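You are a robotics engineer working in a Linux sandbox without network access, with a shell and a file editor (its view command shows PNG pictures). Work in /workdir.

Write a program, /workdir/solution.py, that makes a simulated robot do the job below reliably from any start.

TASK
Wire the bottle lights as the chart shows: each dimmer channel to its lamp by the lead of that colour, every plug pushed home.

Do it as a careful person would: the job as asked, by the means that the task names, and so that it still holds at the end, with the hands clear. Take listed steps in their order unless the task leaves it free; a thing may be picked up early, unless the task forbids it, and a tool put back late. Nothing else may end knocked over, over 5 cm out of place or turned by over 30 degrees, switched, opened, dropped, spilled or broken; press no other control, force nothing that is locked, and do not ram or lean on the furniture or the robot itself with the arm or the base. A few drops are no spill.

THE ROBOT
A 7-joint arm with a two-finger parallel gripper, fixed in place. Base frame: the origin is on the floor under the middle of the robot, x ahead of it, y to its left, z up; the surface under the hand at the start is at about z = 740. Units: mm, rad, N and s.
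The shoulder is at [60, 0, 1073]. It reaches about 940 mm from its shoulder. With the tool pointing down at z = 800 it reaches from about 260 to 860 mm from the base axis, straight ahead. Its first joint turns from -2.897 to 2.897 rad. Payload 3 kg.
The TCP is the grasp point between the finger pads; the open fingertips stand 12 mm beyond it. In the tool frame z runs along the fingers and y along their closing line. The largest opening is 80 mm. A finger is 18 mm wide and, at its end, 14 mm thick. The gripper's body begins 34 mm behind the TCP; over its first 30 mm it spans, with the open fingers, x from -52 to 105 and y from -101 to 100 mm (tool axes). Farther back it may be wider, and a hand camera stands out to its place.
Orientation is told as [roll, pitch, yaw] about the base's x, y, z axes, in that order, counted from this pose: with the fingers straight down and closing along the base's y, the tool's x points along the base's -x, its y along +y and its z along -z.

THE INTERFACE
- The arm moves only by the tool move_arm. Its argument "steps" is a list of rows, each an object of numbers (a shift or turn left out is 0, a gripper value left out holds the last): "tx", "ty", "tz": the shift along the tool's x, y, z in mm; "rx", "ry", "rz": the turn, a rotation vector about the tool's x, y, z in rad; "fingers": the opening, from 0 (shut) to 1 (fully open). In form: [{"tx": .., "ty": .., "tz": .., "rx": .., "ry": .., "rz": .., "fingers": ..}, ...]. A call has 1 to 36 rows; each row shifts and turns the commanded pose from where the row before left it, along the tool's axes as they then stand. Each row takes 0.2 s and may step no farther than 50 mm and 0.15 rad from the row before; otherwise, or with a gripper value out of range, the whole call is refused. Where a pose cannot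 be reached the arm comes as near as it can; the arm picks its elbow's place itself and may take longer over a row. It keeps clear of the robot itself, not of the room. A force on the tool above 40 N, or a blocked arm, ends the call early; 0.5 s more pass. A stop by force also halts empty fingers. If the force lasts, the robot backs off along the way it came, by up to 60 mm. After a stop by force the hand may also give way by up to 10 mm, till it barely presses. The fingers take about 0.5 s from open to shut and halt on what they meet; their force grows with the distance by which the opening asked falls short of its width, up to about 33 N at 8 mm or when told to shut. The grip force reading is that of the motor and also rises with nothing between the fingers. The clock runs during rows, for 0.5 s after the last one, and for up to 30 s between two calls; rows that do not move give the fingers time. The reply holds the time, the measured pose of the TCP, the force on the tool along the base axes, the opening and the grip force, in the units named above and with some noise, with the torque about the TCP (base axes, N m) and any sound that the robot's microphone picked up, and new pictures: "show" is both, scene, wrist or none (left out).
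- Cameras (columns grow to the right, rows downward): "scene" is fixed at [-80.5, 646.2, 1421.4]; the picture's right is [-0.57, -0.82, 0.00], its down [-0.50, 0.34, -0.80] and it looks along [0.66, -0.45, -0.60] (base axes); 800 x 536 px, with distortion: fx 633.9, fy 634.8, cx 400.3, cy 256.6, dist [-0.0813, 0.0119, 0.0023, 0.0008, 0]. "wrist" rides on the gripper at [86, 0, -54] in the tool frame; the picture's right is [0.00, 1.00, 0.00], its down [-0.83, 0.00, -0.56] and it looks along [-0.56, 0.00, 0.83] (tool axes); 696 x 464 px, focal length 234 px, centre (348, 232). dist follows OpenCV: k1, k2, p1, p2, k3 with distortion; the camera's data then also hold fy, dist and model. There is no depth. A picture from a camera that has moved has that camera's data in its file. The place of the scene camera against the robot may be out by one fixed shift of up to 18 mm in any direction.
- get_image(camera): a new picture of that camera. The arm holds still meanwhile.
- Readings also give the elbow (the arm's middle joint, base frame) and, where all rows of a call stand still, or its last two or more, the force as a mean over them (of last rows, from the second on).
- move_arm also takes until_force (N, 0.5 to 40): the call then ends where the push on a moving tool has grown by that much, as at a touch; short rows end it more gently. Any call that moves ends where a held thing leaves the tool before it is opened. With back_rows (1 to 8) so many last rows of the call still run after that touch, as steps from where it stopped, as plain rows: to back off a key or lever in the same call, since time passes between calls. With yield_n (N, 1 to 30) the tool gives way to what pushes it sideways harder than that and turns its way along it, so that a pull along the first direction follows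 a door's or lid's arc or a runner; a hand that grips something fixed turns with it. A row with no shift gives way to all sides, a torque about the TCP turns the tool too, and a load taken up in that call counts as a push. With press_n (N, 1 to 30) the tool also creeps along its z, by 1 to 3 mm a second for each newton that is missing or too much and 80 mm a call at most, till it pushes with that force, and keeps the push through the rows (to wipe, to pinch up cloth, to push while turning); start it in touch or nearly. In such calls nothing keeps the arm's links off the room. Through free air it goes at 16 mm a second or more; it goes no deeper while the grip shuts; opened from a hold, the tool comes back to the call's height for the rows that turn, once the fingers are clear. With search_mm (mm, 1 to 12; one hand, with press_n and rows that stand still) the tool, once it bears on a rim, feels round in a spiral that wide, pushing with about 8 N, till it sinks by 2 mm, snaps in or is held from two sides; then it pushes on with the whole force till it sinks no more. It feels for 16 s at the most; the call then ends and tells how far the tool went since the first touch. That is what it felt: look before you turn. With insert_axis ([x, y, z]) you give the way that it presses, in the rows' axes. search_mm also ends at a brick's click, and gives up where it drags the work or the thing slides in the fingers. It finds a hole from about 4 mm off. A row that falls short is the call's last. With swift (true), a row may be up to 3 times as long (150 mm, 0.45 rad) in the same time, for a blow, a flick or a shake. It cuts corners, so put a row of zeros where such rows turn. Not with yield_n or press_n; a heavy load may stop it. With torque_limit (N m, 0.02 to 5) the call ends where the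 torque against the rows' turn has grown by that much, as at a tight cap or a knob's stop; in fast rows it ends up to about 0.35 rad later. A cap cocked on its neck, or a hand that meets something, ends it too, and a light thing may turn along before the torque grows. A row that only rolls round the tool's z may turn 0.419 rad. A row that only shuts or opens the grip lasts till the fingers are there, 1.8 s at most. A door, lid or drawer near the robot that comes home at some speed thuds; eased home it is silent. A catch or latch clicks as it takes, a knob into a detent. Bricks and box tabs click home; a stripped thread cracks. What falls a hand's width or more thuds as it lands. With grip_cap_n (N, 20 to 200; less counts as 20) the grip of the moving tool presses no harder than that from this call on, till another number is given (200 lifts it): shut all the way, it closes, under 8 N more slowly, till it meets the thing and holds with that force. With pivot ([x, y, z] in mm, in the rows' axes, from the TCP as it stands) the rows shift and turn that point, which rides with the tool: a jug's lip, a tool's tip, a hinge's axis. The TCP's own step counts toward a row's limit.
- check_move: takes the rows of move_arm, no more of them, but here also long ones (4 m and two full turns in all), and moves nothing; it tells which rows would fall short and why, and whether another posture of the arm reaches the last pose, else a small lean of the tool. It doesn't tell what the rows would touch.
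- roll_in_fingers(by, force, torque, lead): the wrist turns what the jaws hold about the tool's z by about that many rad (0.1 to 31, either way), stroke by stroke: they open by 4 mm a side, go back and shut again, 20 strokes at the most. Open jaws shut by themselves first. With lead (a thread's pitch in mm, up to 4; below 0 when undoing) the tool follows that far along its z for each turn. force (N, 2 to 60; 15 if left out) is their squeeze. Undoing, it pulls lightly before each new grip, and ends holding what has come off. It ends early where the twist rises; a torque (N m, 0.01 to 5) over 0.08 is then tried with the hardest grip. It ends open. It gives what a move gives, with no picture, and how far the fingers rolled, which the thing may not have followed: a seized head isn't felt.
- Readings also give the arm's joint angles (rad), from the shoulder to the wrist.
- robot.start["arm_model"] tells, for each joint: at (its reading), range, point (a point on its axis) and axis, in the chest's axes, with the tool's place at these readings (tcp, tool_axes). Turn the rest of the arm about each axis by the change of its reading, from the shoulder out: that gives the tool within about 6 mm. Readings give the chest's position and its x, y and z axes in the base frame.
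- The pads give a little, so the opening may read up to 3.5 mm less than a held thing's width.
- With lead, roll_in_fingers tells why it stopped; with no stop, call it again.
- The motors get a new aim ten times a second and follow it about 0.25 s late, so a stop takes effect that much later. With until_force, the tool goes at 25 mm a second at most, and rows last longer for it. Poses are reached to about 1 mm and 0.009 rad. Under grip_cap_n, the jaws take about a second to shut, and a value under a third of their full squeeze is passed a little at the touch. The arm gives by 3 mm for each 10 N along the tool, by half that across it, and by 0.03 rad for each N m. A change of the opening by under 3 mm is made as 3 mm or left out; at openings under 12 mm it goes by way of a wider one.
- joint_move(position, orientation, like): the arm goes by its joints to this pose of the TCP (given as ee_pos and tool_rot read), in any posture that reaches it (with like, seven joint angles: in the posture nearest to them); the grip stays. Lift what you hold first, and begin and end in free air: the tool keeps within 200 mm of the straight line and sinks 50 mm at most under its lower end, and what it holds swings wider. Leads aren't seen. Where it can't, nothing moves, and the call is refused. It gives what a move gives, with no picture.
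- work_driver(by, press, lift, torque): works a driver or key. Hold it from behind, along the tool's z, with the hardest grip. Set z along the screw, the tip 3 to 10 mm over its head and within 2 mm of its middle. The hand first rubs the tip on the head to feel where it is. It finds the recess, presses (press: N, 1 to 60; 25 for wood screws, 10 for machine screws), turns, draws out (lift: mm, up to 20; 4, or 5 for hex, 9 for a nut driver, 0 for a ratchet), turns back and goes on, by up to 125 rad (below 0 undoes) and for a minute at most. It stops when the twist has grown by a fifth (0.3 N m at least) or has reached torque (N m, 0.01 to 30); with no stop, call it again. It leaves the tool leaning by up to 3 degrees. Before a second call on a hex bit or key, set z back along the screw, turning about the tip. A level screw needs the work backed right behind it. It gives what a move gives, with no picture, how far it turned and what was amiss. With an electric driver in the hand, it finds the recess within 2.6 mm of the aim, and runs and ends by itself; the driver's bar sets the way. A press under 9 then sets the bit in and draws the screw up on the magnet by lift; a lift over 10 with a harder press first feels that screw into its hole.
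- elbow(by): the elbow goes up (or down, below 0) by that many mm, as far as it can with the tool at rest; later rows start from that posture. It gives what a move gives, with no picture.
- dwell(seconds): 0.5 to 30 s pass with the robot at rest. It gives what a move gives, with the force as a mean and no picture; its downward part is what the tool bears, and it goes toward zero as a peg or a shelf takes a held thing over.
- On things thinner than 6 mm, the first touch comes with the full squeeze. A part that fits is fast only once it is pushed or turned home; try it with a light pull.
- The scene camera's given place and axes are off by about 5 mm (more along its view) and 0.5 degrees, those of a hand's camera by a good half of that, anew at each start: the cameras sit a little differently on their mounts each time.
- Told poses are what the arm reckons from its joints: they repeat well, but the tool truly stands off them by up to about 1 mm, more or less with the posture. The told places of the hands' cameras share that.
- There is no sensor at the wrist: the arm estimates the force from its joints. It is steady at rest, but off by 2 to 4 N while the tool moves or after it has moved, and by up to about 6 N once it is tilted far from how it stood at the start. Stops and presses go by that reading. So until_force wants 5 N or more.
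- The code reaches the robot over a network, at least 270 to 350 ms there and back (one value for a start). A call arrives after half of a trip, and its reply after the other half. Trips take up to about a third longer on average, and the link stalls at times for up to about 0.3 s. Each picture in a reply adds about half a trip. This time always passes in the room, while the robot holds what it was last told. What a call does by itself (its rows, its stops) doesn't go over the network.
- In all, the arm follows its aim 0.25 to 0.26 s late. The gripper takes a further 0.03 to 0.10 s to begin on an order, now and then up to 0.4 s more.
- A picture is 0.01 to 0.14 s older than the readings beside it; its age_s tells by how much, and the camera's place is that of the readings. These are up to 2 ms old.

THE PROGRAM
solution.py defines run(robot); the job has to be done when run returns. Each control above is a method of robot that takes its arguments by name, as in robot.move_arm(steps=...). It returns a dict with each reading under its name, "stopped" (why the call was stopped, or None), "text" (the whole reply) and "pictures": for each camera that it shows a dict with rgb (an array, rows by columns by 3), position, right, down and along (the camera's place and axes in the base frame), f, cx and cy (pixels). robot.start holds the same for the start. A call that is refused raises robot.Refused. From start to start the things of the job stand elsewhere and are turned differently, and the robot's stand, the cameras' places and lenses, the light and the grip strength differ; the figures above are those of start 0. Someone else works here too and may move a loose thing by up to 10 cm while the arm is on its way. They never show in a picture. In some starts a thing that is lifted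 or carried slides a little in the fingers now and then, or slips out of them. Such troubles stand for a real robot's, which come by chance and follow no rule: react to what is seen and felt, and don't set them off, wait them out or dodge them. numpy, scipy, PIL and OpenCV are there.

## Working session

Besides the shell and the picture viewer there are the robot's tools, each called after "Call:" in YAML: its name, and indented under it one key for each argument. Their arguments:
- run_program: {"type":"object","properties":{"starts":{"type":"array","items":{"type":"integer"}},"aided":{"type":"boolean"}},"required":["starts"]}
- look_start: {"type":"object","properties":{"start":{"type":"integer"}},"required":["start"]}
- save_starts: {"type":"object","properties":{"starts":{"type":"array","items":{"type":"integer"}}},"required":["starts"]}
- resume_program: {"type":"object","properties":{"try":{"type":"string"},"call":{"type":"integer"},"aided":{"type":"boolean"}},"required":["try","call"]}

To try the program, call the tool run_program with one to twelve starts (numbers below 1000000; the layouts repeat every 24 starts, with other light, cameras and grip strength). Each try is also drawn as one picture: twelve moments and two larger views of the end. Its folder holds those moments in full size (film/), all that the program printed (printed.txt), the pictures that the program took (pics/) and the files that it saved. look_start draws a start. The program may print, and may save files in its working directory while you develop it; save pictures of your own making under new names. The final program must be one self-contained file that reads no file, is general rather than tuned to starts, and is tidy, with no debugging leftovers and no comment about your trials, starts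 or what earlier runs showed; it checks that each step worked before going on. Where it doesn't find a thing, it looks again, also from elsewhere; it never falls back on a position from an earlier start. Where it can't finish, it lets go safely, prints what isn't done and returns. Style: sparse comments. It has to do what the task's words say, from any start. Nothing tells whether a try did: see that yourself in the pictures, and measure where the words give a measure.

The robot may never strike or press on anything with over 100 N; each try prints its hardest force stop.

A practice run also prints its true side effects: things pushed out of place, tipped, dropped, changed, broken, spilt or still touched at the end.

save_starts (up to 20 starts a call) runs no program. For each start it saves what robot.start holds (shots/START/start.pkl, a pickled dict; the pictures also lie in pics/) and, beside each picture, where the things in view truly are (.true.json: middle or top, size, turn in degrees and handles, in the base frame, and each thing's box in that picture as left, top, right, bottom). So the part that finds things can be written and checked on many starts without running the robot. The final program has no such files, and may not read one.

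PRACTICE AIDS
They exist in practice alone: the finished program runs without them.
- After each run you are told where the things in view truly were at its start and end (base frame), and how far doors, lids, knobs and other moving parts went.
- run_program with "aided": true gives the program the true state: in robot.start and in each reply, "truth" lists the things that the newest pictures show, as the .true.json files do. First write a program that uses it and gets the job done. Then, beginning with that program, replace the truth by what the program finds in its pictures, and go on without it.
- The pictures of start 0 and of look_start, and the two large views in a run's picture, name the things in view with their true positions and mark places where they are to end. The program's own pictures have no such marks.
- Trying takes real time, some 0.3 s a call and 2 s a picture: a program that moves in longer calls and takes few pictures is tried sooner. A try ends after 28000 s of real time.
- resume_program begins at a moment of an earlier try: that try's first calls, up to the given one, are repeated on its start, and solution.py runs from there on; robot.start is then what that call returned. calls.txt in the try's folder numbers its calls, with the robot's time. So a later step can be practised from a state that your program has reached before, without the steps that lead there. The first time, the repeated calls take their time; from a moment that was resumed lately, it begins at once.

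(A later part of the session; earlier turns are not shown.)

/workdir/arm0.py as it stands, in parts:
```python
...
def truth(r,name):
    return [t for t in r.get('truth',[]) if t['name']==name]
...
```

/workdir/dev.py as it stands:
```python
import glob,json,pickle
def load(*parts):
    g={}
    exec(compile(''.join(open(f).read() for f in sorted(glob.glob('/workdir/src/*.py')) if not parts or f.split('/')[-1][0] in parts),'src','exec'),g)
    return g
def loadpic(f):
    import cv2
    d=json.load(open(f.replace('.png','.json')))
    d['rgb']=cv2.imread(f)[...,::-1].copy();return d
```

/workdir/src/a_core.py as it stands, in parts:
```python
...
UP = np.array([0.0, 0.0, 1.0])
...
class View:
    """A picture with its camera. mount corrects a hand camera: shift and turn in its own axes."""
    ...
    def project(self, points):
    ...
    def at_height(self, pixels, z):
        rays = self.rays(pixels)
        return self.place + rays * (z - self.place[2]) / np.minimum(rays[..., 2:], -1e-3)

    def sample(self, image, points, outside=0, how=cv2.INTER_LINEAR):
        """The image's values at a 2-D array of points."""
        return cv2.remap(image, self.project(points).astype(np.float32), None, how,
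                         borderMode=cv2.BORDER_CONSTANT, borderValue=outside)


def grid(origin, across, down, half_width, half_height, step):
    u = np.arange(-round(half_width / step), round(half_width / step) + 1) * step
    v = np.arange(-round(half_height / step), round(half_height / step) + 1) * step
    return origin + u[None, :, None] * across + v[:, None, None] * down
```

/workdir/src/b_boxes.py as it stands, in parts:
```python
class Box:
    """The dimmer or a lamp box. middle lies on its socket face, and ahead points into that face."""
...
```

View /workdir/tmp/m.png

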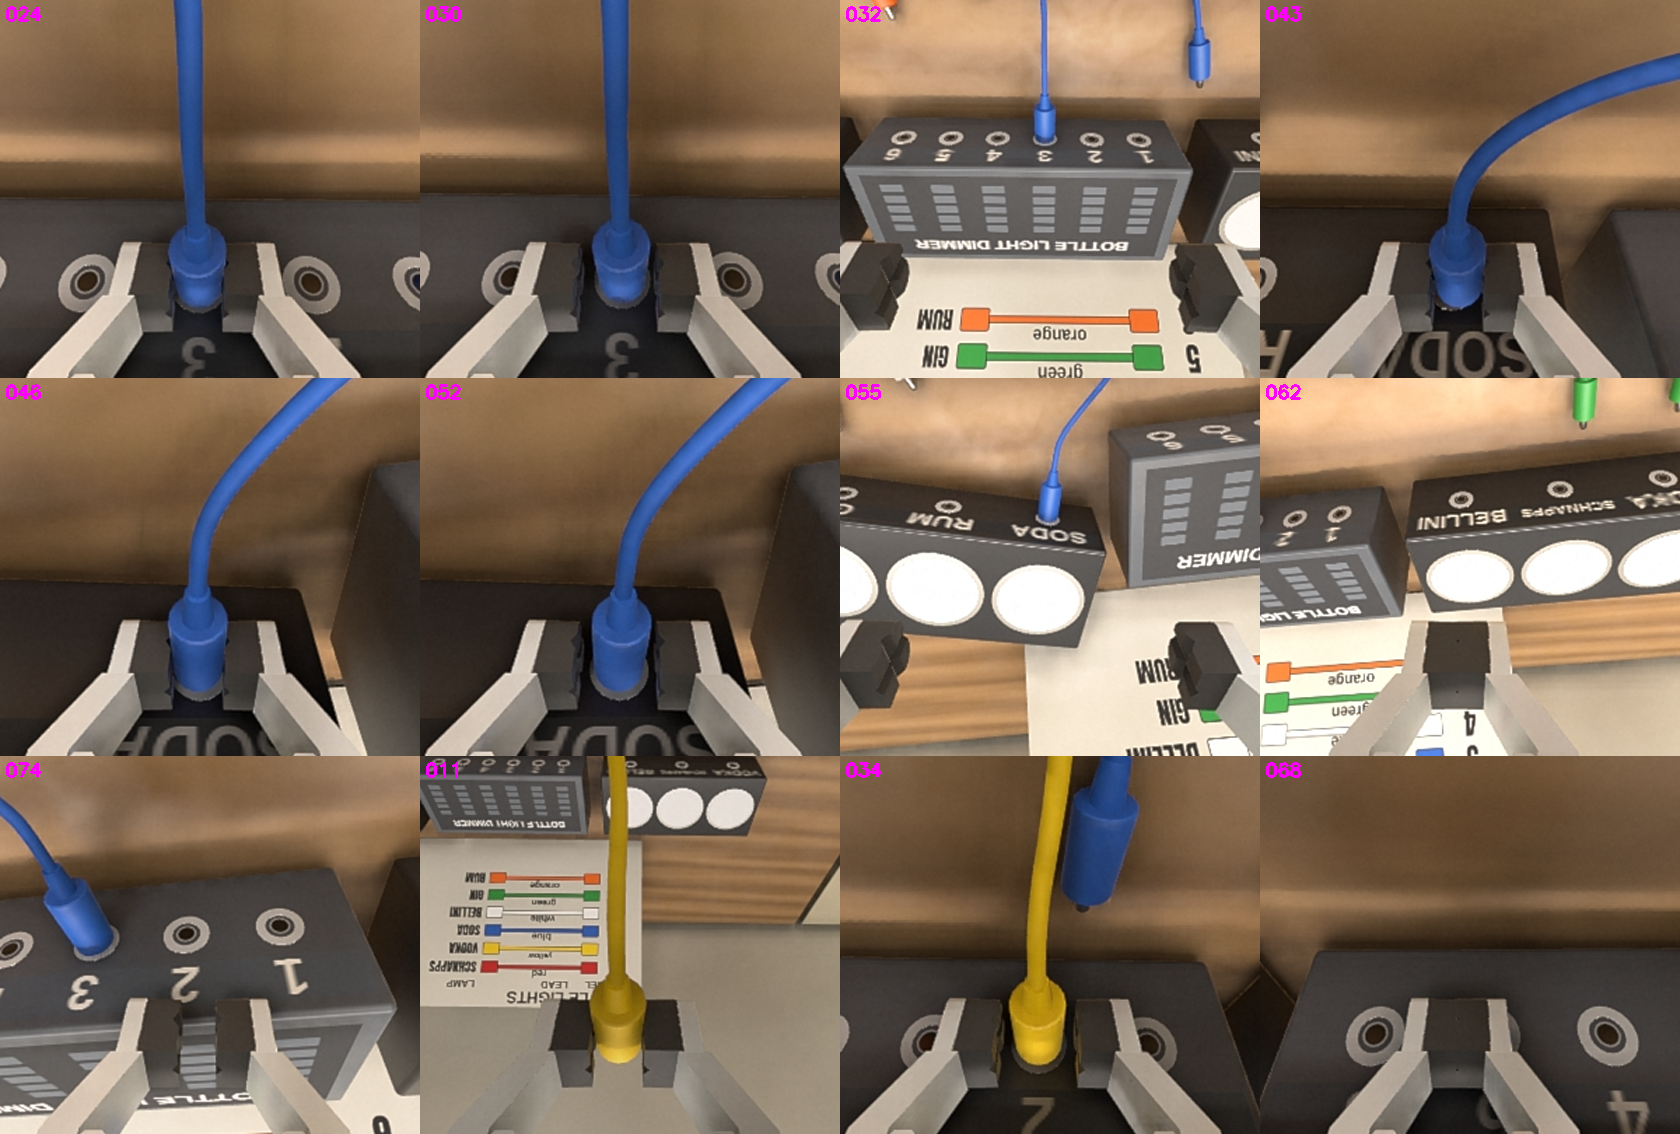

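```bash
cd /workdir; cut -c1-170 runs/006_start0/printed.txt | head -70; echo ....; cut -c1-170 runs/007_start0/printed.txt | head -90
```

```text
 2.7 cmd [569.3 294.9 845.5] [569.4, 294.4, 845.4] [-0.002, -0.246, 0.456] F [1.0, -1.5, 1.4] gap 32.3 0.0 None []
 4.1 cmd [587.3 303.7 775.5] [587.3, 303.4, 775.5] [0.0, -0.246, 0.456] F [0.2, -1.8, 2.4] gap 32.3 0.0 None []
 6.0 cmd [587.3 303.7 755.5] [587.5, 303.4, 755.5] [0.0, -0.246, 0.456] F [0.9, 0.5, 0.1] gap 32.3 0.0 None []
grip 7.2 cmd [587.3 303.7 755.5] [587.4, 303.4, 755.4] [0.0, -0.246, 0.456] F [0.8, 0.3, 0.1] gap 13.7 32.7 None ['mean force: [0.69, 0.39, 0.11]']
 8.6 cmd [587.3 303.7 785.5] [587.0, 303.5, 785.4] [0.0, -0.246, 0.456] F [0.3, -1.9, 0.9] gap 13.7 33.0 None []
 10.4 cmd [623.7 268.2 820. ] [624.5, 267.6, 820.3] [-0.002, -0.249, 0.524] F [0.7, 1.0, 0.9] gap 13.7 33.2 None []
 12.3 cmd [636.7 275.8 788. ] [636.6, 276.1, 788.1] [-0.001, -0.25, 0.525] F [0.8, 0.1, 1.7] gap 13.7 33.0 None []
24 14.3 cmd [641.8 278.8 788. ] [642.1, 278.4, 787.4] [-0.001, -0.25, 0.525] F [1.0, 0.4, 1.5] gap 13.7 33.0 None ['mean force: [0.98, 0.37, 1.52]']
22 15.9 cmd [643.6 279.8 788. ] [642.2, 278.6, 787.4] [-0.002, -0.244, 0.525] F [-5.4, -2.9, 1.7] gap 13.7 33.2 None ['mean force: [-5.4, -3.03, 1.65]']
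20 17.5 cmd [645.3 280.8 788. ] [642.2, 278.6, 787.5] [-0.002, -0.243, 0.524] F [-11.6, -6.5, 3.6] gap 13.7 32.4 None ['mean force: [-11.3, -6.17, 3.6]']
18 19.2 cmd [647.  281.8 788. ] [642.3, 278.6, 787.5] [-0.002, -0.241, 0.525] F [-15.6, -7.5, 4.9] gap 13.7 32.8 None ['mean force: [-15.51, -7.65, 4.84]']
16 20.6 cmd [648.8 282.8 788. ] [642.3, 278.7, 787.4] [-0.002, -0.237, 0.524] F [-19.1, -10.9, 6.0] gap 13.7 32.7 None ['mean force: [-19.28, -11.0, 5.98]']
14 22.3 cmd [650.5 283.9 788. ] [647.8, 281.6, 785.1] [-0.002, -0.237, 0.522] F [-6.2, -5.7, -1.9] gap 13.7 33.0 None ['mean force: [-6.52, -6.07, -1.81]']
12 24.0 cmd [652.2 284.9 788. ] [648.6, 282.2, 785.0] [-0.001, -0.237, 0.524] F [-8.7, -7.3, -0.8] gap 13.7 32.4 None ['mean force: [-8.79, -7.22, -0.69]']
10 25.6 cmd [653.9 285.9 788. ] [651.4, 283.5, 784.9] [-0.001, -0.239, 0.524] F [-8.3, -5.8, -2.0] gap 13.7 32.8 None ['mean force: [-8.19, -6.0, -1.91]', 'heard: snap']
8 27.2 cmd [655.7 286.9 788. ] [652.0, 283.9, 785.2] [-0.002, -0.237, 0.522] F [-11.3, -7.1, -2.5] gap 13.7 32.3 None ['mean force: [-10.96, -6.84, -2.57]']
6 28.8 cmd [657.4 287.9 788. ] [652.0, 283.9, 785.2] [-0.002, -0.235, 0.524] F [-17.6, -10.5, -0.6] gap 13.7 32.9 None ['mean force: [-17.86, -10.45, -0.51]']
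4 30.2 cmd [659.1 288.9 788. ] [652.5, 284.3, 785.0] [-0.002, -0.234, 0.524] F [-20.0, -10.3, 0.1] gap 13.7 33.2 None ['mean force: [-19.95, -10.29, 0.1]']
 31.5 cmd [659.1 288.9 788. ] [652.5, 284.3, 785.0] [-0.002, -0.234, 0.524] F [-19.9, -10.2, 0.1] gap 13.7 33.2 None ['mean force: [-19.93, -10.25, 0.02]']
    blue [([563, 365, 748], 46, 90), ([654, 285, 777], 29, 88)]
    yellow [([469, 434, 748], 5, 88), ([475, 368, 747], 5, 90)]
 32.9 cmd [652.5 284.3 785. ] [652.5, 284.3, 784.7] [-0.002, -0.248, 0.525] F [-3.1, 0.9, -1.4] gap 13.7 33.5 None []
pull 34.3 cmd [651.6 283.8 785. ] [652.5, 284.1, 784.3] [-0.002, -0.249, 0.525] F [0.6, 2.4, -2.1] gap 13.7 33.6 None ['mean force: [0.56, 2.41, -2.18]']
pull 35.8 cmd [650.8 283.3 785. ] [652.5, 284.1, 784.3] [-0.002, -0.249, 0.525] F [0.4, 2.3, -2.0] gap 13.7 32.8 None ['mean force: [0.53, 2.34, -2.09]']
 37.0 cmd [652.5 284.3 785. ] [652.5, 284.1, 784.4] [-0.002, -0.248, 0.525] F [-1.1, 0.3, -1.4] gap 13.7 32.7 None []
grip 38.2 cmd [652.5 284.3 785. ] [653.4, 283.6, 785.7] [-0.002, -0.248, 0.525] F [-1.0, -0.7, 1.4] gap 21.6 0.0 None ['mean force: [-1.04, -0.48, 0.68]']
 40.3 cmd [652.5 284.3 835. ] [653.1, 284.1, 835.4] [-0.002, -0.248, 0.525] F [1.7, -1.0, 0.2] gap 21.6 0.0 None []
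 41.9 cmd [617.9 264.1 935. ] [617.8, 264.7, 935.5] [-0.004, -0.003, 0.524] F [0.8, -1.5, 0.6] gap 80.0 0.0 None []
    blue [([563, 365, 748], 46, 90), ([654, 285, 777], 29, 89)]
 44.9 cmd [547.  348.5 845.5] [547.9, 347.6, 846.0] [-0.002, -0.249, 0.803] F [-0.1, 0.0, 1.2] gap 31.5 0.0 None []
 47.1 cmd [560.9 362.8 775.5] [561.2, 362.4, 776.5] [-0.001, -0.25, 0.801] F [2.6, -0.9, 0.4] gap 31.5 0.0 None []
 48.9 cmd [560.9 362.8 755.5] [561.5, 362.7, 755.9] [-0.002, -0.25, 0.803] F [-0.2, -1.6, 1.6] gap 31.5 0.1 None []
grip 50.1 cmd [560.9 362.8 755.5] [561.5, 362.6, 756.0] [-0.002, -0.25, 0.803] F [-0.1, -1.4, 1.4] gap 13.9 33.1 None ['mean force: [-0.33, -1.5, 1.51]']
 51.5 cmd [560.9 362.8 785.5] [561.3, 363.0, 786.0] [-0.002, -0.25, 0.803] F [1.6, 0.5, 2.0] gap 13.9 33.2 None []
 53.2 cmd [526.4 342.7 885.5] [527.0, 342.6, 886.4] [-0.002, -0.25, 0.801] F [1.8, 0.0, 0.8] gap 13.9 32.8 None []
 57.4 cmd [696.2  74.4 900. ] [696.9, 74.6, 901.1] [-0.002, -0.25, 0.53] F [1.6, 0.5, 1.2] gap 13.9 33.5 None []
 59.6 cmd [725.5  93.7 820. ] [726.1, 93.7, 821.1] [-0.002, -0.25, 0.53] F [0.6, -0.6, 0.7] gap 13.9 32.8 None []
 61.5 cmd [738.4 101.3 788. ] [739.4, 101.3, 789.1] [0.0, -0.25, 0.53] F [-0.1, -0.8, 1.5] gap 13.9 32.9 None []
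search 74.2 cmd [738.4 101.3 788. ] [789.8, 142.4, 782.1] [0.035, -0.157, 0.375] F [-17.0, -7.0, 3.1] gap 13.9 33.3 None ['mean force: [-10.14, -4.54, 2.71]', 'the tool w
 75.5 cmd [789.8 142.4 782.1] [789.8, 142.4, 782.1] [0.035, -0.157, 0.375] F [-16.5, -6.8, 2.8] gap 13.9 33.2 None ['mean force: [-16.49, -6.81, 2.81]']
    blue [([788, 142, 775], 21, 92), ([654, 285, 776], 31, 90)]
    yellow [([469, 434, 748], 5, 88), ([475, 368, 747], 5, 90)]
 77.0 cmd [789.8 142.4 782.1] [789.8, 142.4, 782.1] [0.035, -0.159, 0.375] F [-16.6, -6.9, 2.8] gap 13.9 32.6 None ['mean force: [-16.51, -6.82, 2.82]']
pull 78.4 cmd [788.9 141.9 782.1] [789.8, 142.4, 782.1] [0.035, -0.161, 0.375] F [-13.8, -4.5, 2.0] gap 13.9 32.9 None ['mean force: [-13.76, -4.46, 2.0]']
pull 79.9 cmd [788.1 141.4 782.1] [789.8, 142.4, 782.0] [0.035, -0.164, 0.375] F [-9.3, -3.6, 0.8] gap 13.9 33.0 None ['mean force: [-9.24, -3.56, 0.7]']
 81.1 cmd [789.8 142.4 782.1] [789.8, 142.4, 782.1] [0.035, -0.162, 0.377] F [-16.9, -6.3, 2.9] gap 13.9 32.7 None []
grip 83.2 cmd [789.8 142.4 782.1] [789.6, 142.4, 782.3] [0.035, -0.159, 0.372] F [-0.8, -0.8, 1.2] gap 21.8 0.0 None ['mean force: [-0.96, -0.86, 1.34]']
 85.1 cmd [789.8 142.4 832.1] [798.9, 144.7, 834.3] [0.035, -0.176, 0.396] F [0.6, 0.0, 1.1] gap 21.8 0.0 None []
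 86.9 cmd [755.2 122.2 932.1] [769.9, 128.8, 936.8] [0.032, 0.073, 0.403] F [0.1, -0.7, 0.7] gap 79.6 0.2 None []
    blue [([793, 149, 776], 16, 91), ([654, 285, 776], 31, 90)]
    red [([618, 83, 747], 29, 90), ([650, 26, 747], 29, 90)]
    yellow [([469, 434, 748], 5, 88), ([475, 368, 747], 5, 90)]
 90.3 cmd [452.1 366.  845.5] [492.9, 407.3, 871.7] [-0.002, -0.171, -0.035] F [0.1, -0.6, 0.7] gap 32.3 0.2 None []
 91.8 cmd [472.  367.7 775.5] [507.3, 406.6, 800.0] [-0.003, -0.169, -0.035] F [0.7, -0.7, 1.3] gap 32.3 0.1 None []
 93.6 cmd [472.  367.7 755.5] [505.5, 407.2, 780.2] [-0.003, -0.169, -0.035] F [0.1, -0.6, 1.5] gap 32.3 0.0 None []
grip 94.9 cmd [472.  367.7 755.5] [505.5, 407.2, 780.2] [-0.003, -0.169, -0.035] F [0.2, -0.4, 1.6] gap 0.0 23.0 None ['mean force: [0.27, -0.53, 1.57]']
 96.3 cmd [472.  367.7 785.5] [507.8, 406.9, 810.4] [-0.003, -0.169, -0.035] F [2.6, -1.9, 1.6] gap 0.0 22.4 None []
 99.3 cmd [472.  367.7 905.5] [517.5, 407.0, 930.3] [0.03, -0.176, 0.4] F [0.6, 0.0, 0.3] gap 0.0 22.5 None ['mean force: [0.41, -0.28, 0.72]']
    yellow [([469, 434, 748], 5, 88), ([475, 368, 747], 5, 90)]
    green [([451, 544, 747], 35, 90), ([488, 490, 747], 34, 90)]
 102.2 cmd [ 472.   367.7 1005.5] [525.2, 407.2, 1029.7] [0.03, -0.176, 0.4] F [1.4, -0.4, 1.1] gap 0.0 22.5 None ['mean force: [1.23, -0.31, 1.18]']
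    yellow [([469, 434, 748], 5, 88), ([475, 368, 747], 5, 90)]
    green [([451, 544, 747], 35, 90), ([488, 490, 747], 34, 90)]
 105.1 cmd [ 472.   367.7 1105.5] [532.9, 407.1, 1129.8] [0.03, -0.176, 0.4] F [0.3, -1.5, 1.8] gap 0.0 23.1 None ['mean force: [0.26, -1.35, 1.75]']
    yellow [([469, 434, 748], 5, 88), ([475, 368, 747], 5, 90)]
    green [([451, 544, 747], 35, 90), ([488, 490, 747], 34, 90)]
 108.1 cmd [ 472.   367.7 1205.5] [540.6, 407.1, 1229.3] [0.03, -0.176, 0.4] F [1.2, -0.4, 1.8] gap 0.0 23.3 None ['mean force: [0.99, -0.69, 1.83]']
    yellow [([469, 434, 748], 5, 88), ([475, 368, 747], 5, 90)]
    green [([451, 544, 747], 35, 90), ([488, 490, 747], 34, 90)]
 111.5 cmd [ 472.   367.7 1205.5] [540.6, 407.1, 1229.2] [0.03, -0.176, 0.4] F [1.2, -0.6, 1.8] gap 0.0 23.0 None ['mean force: [1.18, -0.49, 1.86]']
....
grip 7.5 [ 0.5 -0.8  0.7] [472.5, 366.9, 756.2] F [1.6, -0.9, 1.9] 13.7 []
    yellow [([478, 449, 748], 31, 89), ([474, 369, 897], 29, 92)]
    green [([442, 537, 748], 52, 90), ([488, 492, 748], 48, 90)]
    yellow [([481, 452, 752], 123, 70), ([474, 369, 997], 29, 92)]
    green [([436, 531, 748], 63, 90), ([488, 494, 749], 63, 84)]
    yellow [([457, 398, 762], 180, 23), ([473, 369, 1097], 29, 92)]
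    green [([446, 526, 753], 58, 60), ([477, 464, 751], 55, 71)]
    yellow [([370, 317, 857], 203, 6), ([473, 369, 1197], 29, 92)]
    green [([458, 476, 748], -81, 90), ([494, 464, 748], 238, 92)]
    yellow [([378, 322, 855], 202, 5), ([473, 369, 1197], 29, 92)]
    green [([458, 476, 748], -81, 90), ([494, 464, 748], 238, 92)]
    yellow [([489, 473, 834], 197, 10), ([521, 477, 1180], 29, 92)]
    green [([458, 476, 748], -81, 90), ([494, 464, 748], 238, 92)]
    yellow [([467, 457, 785], 200, 5), ([521, 477, 1131], 29, 92)]
    green [([458, 476, 748], -81, 90), ([494, 464, 748], 238, 92)]
    yellow [([444, 441, 760], 191, 35), ([469, 447, 1071], 29, 92)]
    green [([457, 476, 747], -81, 90), ([493, 464, 748], 238, 92)]
    yellow [([439, 434, 753], 170, 63), ([441, 395, 1001], 29, 92)]
    green [([457, 476, 747], -81, 90), ([493, 464, 748], 238, 92)]
    yellow [([440, 427, 748], 49, 90), ([445, 329, 911], 29, 92)]
    green [([457, 476, 747], -81, 90), ([493, 464, 748], 238, 92)]
    yellow [([446, 422, 748], 57, 90), ([528, 285, 841], 29, 92)]
    green [([457, 476, 747], -81, 90), ([493, 464, 748], 238, 92)]
24.0 44.0 [-1.4 -0.3 -0.6] [622.3, 309.6, 783.9] F [0.6, -0.9, 1.7] 13.7 []
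22.5 45.1 [-1.3 -0.8 -0.3] [623.7, 309.9, 784.2] F [0.5, -0.5, 1.9] 13.7 []
21.0 46.1 [-0.7 -1.6 -0.3] [625.6, 309.8, 784.2] F [1.5, -2.7, 1.8] 13.7 []
19.5 47.1 [-1.  -1.7 -0.1] [626.6, 310.5, 784.4] F [2.2, -3.7, 1.5] 13.7 []
18.0 48.1 [-1.4 -1.7 -0.4] [627.5, 311.2, 784.1] F [0.7, -4.0, 1.2] 13.7 []
16.5 49.2 [-2.1 -2.3 -0.2] [628.1, 311.4, 784.3] F [-1.8, -5.5, 2.3] 13.7 []
15.0 50.2 [-2.5 -2.7 -0.2] [629.0, 311.7, 784.3] F [-3.0, -7.7, 2.9] 13.7 []
13.5 51.2 [-2.6 -2.4 -0.2] [630.2, 312.8, 784.3] F [-3.6, -6.6, 3.5] 13.7 []
12.0 52.4 [-2.3 -2.6 -0.3] [631.8, 313.4, 784.2] F [-3.2, -6.3, 2.5] 13.7 ['heard: snap']
    green [([458, 476, 748], -80, 90), ([493, 465, 748], 239, 91)]
    yellow [([450, 420, 748], 70, 90), ([634, 315, 775], 29, 92)]
grip 56.3 [-1.2 -0.3 -0.3] [630.7, 313.1, 783.9] F [1.7, 0.8, 0.9] 21.6 []
    yellow [([450, 420, 748], 70, 90), ([634, 315, 775], 29, 92)]
    green [([458, 476, 748], -80, 90), ([493, 465, 748], 239, 91)]
 65.5 [  8.1 -19.1   5.3] [512.9, 465.6, 880.8] F [1.3, -0.7, 0.7] 31.5 ['out of reach, approached as far as the arm can: row 18 (row ']
 67.2 [0. 0. 0.] [505.7, 449.2, 787.4] F [1.0, -2.1, 0.3] 31.5 ['stopped in row 4: the force on the tool passed its limit at ']
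 68.4 [0. 0. 0.] [505.6, 449.8, 786.7] F [0.1, -1.9, 1.4] 31.5 ['out of reach, approached as far as the arm can: row 1 (row 1', 'stopped in row 1: the force on the tool p
grip 70.4 [-0.1  1.8  0.2] [505.5, 451.6, 786.9] F [-0.2, -1.1, 1.5] 0.0 []
 71.6 [ 5.7 -9.3  1.4] [500.2, 458.3, 786.9] F [0.5, 0.0, 1.8] 0.0 ['out of reach, approached as far as the arm can: row 2 (row 2']
    yellow [([450, 420, 748], 70, 90), ([634, 315, 775], 29, 92)]
    green [([458, 476, 748], -80, 90), ([493, 465, 748], 239, 91)]
    blue [([560, 365, 748], 26, 90), ([590, 306, 747], 26, 90)]
    yellow [([450, 420, 748], 70, 90), ([634, 315, 775], 29, 92)]
    green [([458, 476, 748], -80, 90), ([493, 465, 748], 239, 91)]
    blue [([560, 365, 748], 26, 90), ([590, 306, 747], 26, 90)]
    yellow [([450, 420, 748], 70, 90), ([634, 315, 775], 29, 92)]
    green [([458, 476, 748], -80, 90), ([493, 465, 748], 239, 91)]
    blue [([560, 365, 748], 26, 90), ([590, 306, 747], 26, 90)]
24.0 88.5 [ 6.8 -8.7  0.8] [684.9, 207.9, 785.3] F [1.0, -0.1, 1.4] 0.0 []
22.5 89.6 [ 6.1 -8.4  1. ] [685.5, 209.0, 785.5] F [0.7, 0.6, 1.2] 0.0 []
21.0 90.7 [ 6.5 -8.3  1.1] [687.2, 209.8, 785.6] F [0.7, 1.0, 1.4] 0.0 []
19.5 91.8 [ 6.8 -8.4  1. ] [688.8, 210.5, 785.5] F [0.8, 0.2, 1.4] 0.0 []
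18.0 92.8 [ 6.2 -8.2  0.9] [689.5, 211.4, 785.4] F [0.6, 0.9, 1.7] 0.0 []
16.5 93.8 [ 6.9 -8.3  0.6] [691.5, 212.1, 785.1] F [-0.2, -0.3, 2.4] 0.0 []
15.0 94.9 [ 7.1 -8.6  0.6] [693.0, 212.6, 785.1] F [0.2, -0.5, 2.0] 0.0 []
13.5 95.9 [ 6.2 -8.7  0.8] [693.4, 213.2, 785.3] F [-0.4, -0.6, 2.1] 0.0 []
12.0 97.0 [ 6.9 -8.5  1. ] [695.4, 214.2, 785.5] F [-0.6, -0.9, 1.9] 0.0 []
10.5 98.0 [ 6.7 -8.8  0.8] [696.5, 214.6, 785.3] F [-2.9, -2.6, 1.9] 0.0 []
9.0 99.0 [ 5.3 -9.4  0.4] [696.4, 214.8, 784.9] F [-5.6, -3.7, 1.3] 0.0 []
7.5 100.0 [  4.7 -11.   -0.4] [697.1, 213.9, 784.1] F [-7.7, -4.6, 0.8] 0.0 []
6.0 101.1 [  4.3 -11.3  -0.2] [698.0, 214.4, 784.3] F [-9.0, -5.4, 0.7] 0.0 []
4.5 102.1 [  4.9 -10.9  -0.4] [699.9, 215.5, 784.1] F [-9.9, -5.9, 1.2] 0.0 []
3.0 103.1 [  4.3 -11.5  -0.2] [700.6, 215.7, 784.3] F [-10.4, -5.2, 1.1] 0.0 []
    green [([458, 476, 748], -80, 90), ([493, 465, 748], 239, 91)]
    yellow [([449, 420, 748], 71, 90), ([636, 314, 775], 31, 92)]
grip 107.4 [  6.4 -10.1   0.3] [707.0, 205.6, 784.5] F [-0.3, -0.7, 1.4] 22.1 []
    yellow [([449, 420, 748], 71, 90), ([636, 314, 775], 31, 92)]
    green [([458, 476, 748], -80, 90), ([493, 465, 748], 239, 91)]
    blue [([560, 365, 748], 26, 90), ([590, 306, 747], 26, 90)]
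```

```bash
cd /workdir; cat ex3.py; python - <<'E'
import pickle
s=pickle.load(open('shots/0/start.pkl','rb'))
print(s.keys()); print(s['arm_model']); print(s['text'][:1500])
E
```

```text
def run(robot):
    A=Arm(robot)
    yaw=np.radians(30.25);n=hd(yaw);l=hd(yaw+np.pi/2)
    c=np.array([700,243,0.])-8.2*hd(np.radians(30))+42.2*l
    lean=0.25
    def pick(P,a,lean=lean):
        g=P-3*hd(a);g[2]=755.5
        A.go(g+120*Z-20*hd(a),tool_R(a,lean),fingers=0.4)
        A.go(g+20*Z)
        A.go(g,until_force=10)
        A.grip(0)
        A.go(g+30*Z,step=15)
    def insert(S):
        A.go(S-45*n+40*Z,tool_R(yaw,lean),step=20)
        r=A.go(S-30*n+8*Z,show='wrist',step=10)
        for d in np.arange(24,2,-1.5):
            r=A.go(S-d*n+8*Z,step=2,wait=0,tag=str(d))
            if np.linalg.norm(r['wrist_force'])>24 or 'snap' in r['text']: break
        r=A.go(A.p,show='wrist');showp(r,'green','yellow')
        p=pose(r)[0];A.go(p)
        A.grip(0.27,show='wrist')
        r=A.go(A.p+50*Z,step=15)
        return A.go(A.p+100*Z-40*n,tool_R(yaw),fingers=1,show='both')
    pick(np.array([475,368,747.5]),np.radians(5))
    p=A.p.copy()
    for h in (150,250,350,450):
        r=A.go(p+(h-30)*Z,tool_R(yaw,lean),step=20,show='scene',wait=4);showp(r,'yellow','green')
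    r=A.go(A.p,show='both',wait=10);showp(r,'yellow','green')
    T=c+250*l-70*n+740*Z
    for back,side,h in ((-40,0,450),(-40,0,400),(20,0,340),(70,-30,270),(100,-90,180),(50,-170,110)):
        r=A.go(T-back*n+side*l+h*Z,step=20,show='scene',wait=2);showp(r,'yellow','green')
    r=insert(c+54*l+776.5*Z);showp(r,'yellow','green')
    P,a,_=min(plugs(r,'green'),key=lambda p:p[0]@l)
    pick(P,a)
    A.go(A.p+100*Z-20*n)
    S=c-54*l+776.5*Z
    for d in (250,120,0):
        r=A.go(S-80*n+120*Z+d*l,tool_R(yaw,lean),step=20,show='scene');showp(r,'yellow','green','blue')
    r=insert(S);showp(r,'yellow','green','blue')
dict_keys(['stopped', 'text', 'time_s', 'ee_pos', 'tool_rot', 'wrist_force', 'ft_torque', 'finger_gap', 'grasp_force', 'joint angles', 'elbow', 'chest position', 'chest axes', 'pictures', 'arm_model'])
{'at': [0.04224, -0.27663, 0.01955, 2.45533, 0.00628, 0.96237, 0.0576], 'range': [[-2.86234, 2.86234], [-1.72788, 1.72788], [-2.86234, 2.86234], [0.10472, 3.03687], [-2.86234, 2.86234], [-0.57596, 3.12414], [-3.64774, 2.07694]], 'point': [[60.0, 0.0, 0.0], [60.0, 0.0, 0.0], [-26.2, -3.6, 304.0], [53.0, 1.3, 326.5], [414.7, 22.6, 174.9], [414.7, 22.6, 174.9], [502.6, 27.7, 68.0]], 'axis': [[0.0, 0.0, 1.0], [-0.0422, 0.9991, 0.0], [-0.2729, -0.0115, 0.962], [-0.061, 0.9981, -0.0053], [0.8195, 0.0471, -0.5711], [-0.0575, 0.9984, -0.0002], [0.0005, -0.0002, -1.0]], 'slides': [False, False, False, False, False, False, False], 'tcp': [502.6, 27.7, -32.0], 'tool_axes': [[-1.0, 0.0001, -0.0005], [0.0001, 1.0, -0.0002], [0.0005, -0.0002, -1.0]]}
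time_s: 0.0
ee_pos: [502.5, 27.9, 1040.8]
tool_rot: [0.0, 0.0, 0.0]
wrist_force: [0.0, 0.0, 0.0]
ft_torque: [0.0, 0.0, 0.0]
finger_gap: 80.0
grasp_force: 0.0
joint angles: [0.042, -0.278, 0.019, 2.456, 0.007, 0.962, 0.058]
elbow: [53.0, 1.0, 1400.3]
chest position: [0.1, -0.0, 1073.0]
chest axes: [[1.0, 0.0004, 0.0], [-0.0004, 1.0, 0.0], [0.0, 0.0, 1.0]]
```

```bash
cd /workdir; cat > t5.py <<'E'
from dev import *
globals().update(load('a','b'))
np.set_printoptions(suppress=True,linewidth=200,precision=2)
cal=pickle.load(open('tmp/cal.pkl','rb'))
import collections
for d in sorted(glob.glob('runs/009_*')):
    m,bs=cal[d];boxes=[Box(i,*b) for i,b in enumerate(bs)];b=boxes[1]
    V=[View(loadpic(f),m) for f in sorted(glob.glob(d+'/pics/*wrist.png'))[1:]]
    T=json.load(open(d+'/truth.json'))
    T=T['things'] if isinstance(T,dict) else T
    pts=grid(b.middle-150*b.ahead-36*UP,b.left,b.ahead,450,110,4)
    W=[]
    S=collections.defaultdict(list)
    for v in V:
        s=v.sample(v.rgb,pts).reshape(-1,3);s=s[s.sum(1)>0];W.append(np.median(s,0))
        for t in T:
            if t['name'].endswith('plug'):
                p=v.project(np.array(t['centre']))
                if 5<p[0]<690 and 5<p[1]<280: S[t['name'][:-5]].append(v.rgb[int(p[1])-1:int(p[1])+2,int(p[0])-1:int(p[0])+2].reshape(-1,3).mean(0))
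    print(d[9:],'wood',np.array(W)[[0,1,6,8]].round().astype(int).tolist(),'hand',np.median(V[0].rgb[445:460,200:500].reshape(-1,3),0))
    print('    ',{k:np.median(x,0).round().astype(int).tolist() for k,x in S.items()})
E
python t5.py
```

```text
start0 wood [[163, 126, 90], [161, 123, 89], [148, 111, 80], [164, 126, 91]] hand [148. 132. 117.]
     {'red': [193, 66, 60], 'yellow': [218, 172, 31], 'blue': [73, 105, 177], 'white': [228, 215, 197], 'green': [61, 129, 59]}
start11 wood [[166, 139, 109], [159, 131, 103], [142, 116, 92], [162, 135, 106]] hand [188. 193. 193.]
     {'red': [205, 88, 89], 'yellow': [237, 212, 69], 'blue': [70, 112, 204], 'white': [217, 221, 216], 'green': [56, 132, 67]}
start14 wood [[151, 120, 88], [158, 124, 90], [143, 111, 81], [161, 127, 93]] hand [156. 150. 144.]
     {'red': [175, 58, 53], 'yellow': [211, 172, 37], 'blue': [63, 97, 167], 'white': [203, 193, 179], 'green': [50, 114, 51]}
start15 wood [[160, 126, 92], [149, 116, 84], [137, 106, 77], [167, 131, 96]] hand [182. 174. 164.]
     {'red': [187, 74, 70], 'yellow': [236, 200, 55], 'blue': [68, 96, 163], 'white': [198, 188, 172], 'green': [85, 165, 88]}
start17 wood [[154, 122, 90], [139, 109, 81], [132, 102, 77], [146, 115, 86]] hand [125. 118. 105.]
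     {'red': [174, 56, 52], 'yellow': [209, 176, 51], 'blue': [67, 99, 169], 'white': [180, 172, 162], 'green': [81, 146, 83]}
start19 wood [[173, 132, 95], [165, 124, 90], [165, 124, 90], [177, 134, 97]] hand [173. 160. 149.]
     {'red': [211, 79, 73], 'yellow': [241, 195, 47], 'blue': [73, 110, 184], 'white': [249, 235, 217], 'green': [82, 157, 79]}
start20 wood [[170, 139, 107], [151, 123, 94], [150, 120, 94], [159, 129, 99]] hand [165. 163. 160.]
     {'red': [195, 72, 69], 'yellow': [234, 200, 60], 'blue': [69, 108, 194], 'white': [247, 247, 243], 'green': [77, 154, 85]}
start21 wood [[178, 138, 102], [173, 133, 99], [154, 117, 87], [167, 128, 95]] hand [165. 151. 140.]
     {'red': [211, 70, 65], 'yellow': [245, 209, 69], 'blue': [77, 111, 187], 'white': [239, 228, 217], 'green': [78, 154, 78]}
start22 wood [[160, 138, 109], [137, 117, 92], [132, 112, 89], [150, 128, 101]] hand [166. 173. 175.]
     {'red': [190, 85, 86], 'yellow': [217, 194, 50], 'blue': [61, 102, 190], 'white': [219, 229, 232], 'green': [53, 132, 64]}
start3 wood [[174, 137, 100], [166, 129, 95], [143, 111, 82], [182, 143, 105]] hand [169. 162. 153.]
     {'red': [204, 62, 57], 'yellow': [245, 207, 59], 'blue': [70, 106, 181], 'white': [214, 203, 185], 'green': [92, 170, 93]}
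start4 wood [[151, 121, 92], [157, 124, 95], [136, 106, 80], [144, 114, 86]] hand [149. 146. 144.]
     {'red': [173, 55, 54], 'yellow': [209, 175, 46], 'blue': [63, 92, 162], 'white': [196, 191, 183], 'green': [51, 120, 54]}
start6 wood [[149, 118, 86], [140, 110, 81], [137, 107, 79], [161, 128, 94]] hand [146. 142. 134.]
     {'red': [185, 56, 51], 'yellow': [214, 183, 57], 'blue': [58, 89, 152], 'white': [220, 216, 202], 'green': [48, 110, 48]}
```

```bash
cd /workdir; cat > t6.py <<'E'
from dev import *
globals().update(load('a','b'))
cal=pickle.load(open('tmp/cal.pkl','rb'))
H=np.zeros((500,700));H2=np.zeros((300,700))
for d in sorted(glob.glob('runs/009_*')):
    m,bs=cal[d];boxes=[Box(i,*b) for i,b in enumerate(bs)];b=boxes[1]
    V=[View(loadpic(f),m) for f in sorted(glob.glob(d+'/pics/*wrist.png'))[1:]]
    pts=grid(b.middle-150*b.ahead-36*UP,b.left,b.ahead,450,110,4)
    s=V[0].sample(V[0].rgb,pts).reshape(-1,3);w=np.median(s[s.sum(1)>0],0);w=w/w[1]/np.array([1.25,1,.75])
    for v in V:
        px=np.stack(np.meshgrid(np.arange(696),np.arange(290)),-1);P=v.at_height(px,742);n=(P-b.middle)@b.ahead
        ok=(n<-5)&(n>-280)&(abs((P-b.middle)@b.left)<420)
        c=(cv2.GaussianBlur(v.rgb.astype(np.float32),(0,0),0.7)[:290][ok])/w
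        c=c[c.max(1)>60]
        t=c.sum(1)
        a=(c[:,0]-c[:,1])/t;bb=(c[:,0]+c[:,1]-2*c[:,2])/t/1.732
        H+=np.histogram2d(-bb,a,(500,700),((-.6,.4),(-.6,.8)))[0]
img=(np.log1p(H)/np.log1p(H).max()*400).clip(0,255).astype(np.uint8);img=cv2.applyColorMap(img,cv2.COLORMAP_INFERNO)
for k in range(-6,9):
    cv2.line(img,(int((k/10+.6)*500),0),(int((k/10+.6)*500),499),(70,70,70));cv2.putText(img,str(k/10),(int((k/10+.6)*500),495),0,.35,(255,255,255))
    cv2.line(img,(0,int((-k/10+.6)*500)),(699,int((-k/10+.6)*500)),(70,70,70));cv2.putText(img,str(k/10),(0,int((-k/10+.6)*500)),0,.35,(255,255,255))
cv2.imwrite('tmp/m.png',cv2.resize(img,None,fx=1.6,fy=1.6))
E
python t6.py
```

```text
(no output)
```

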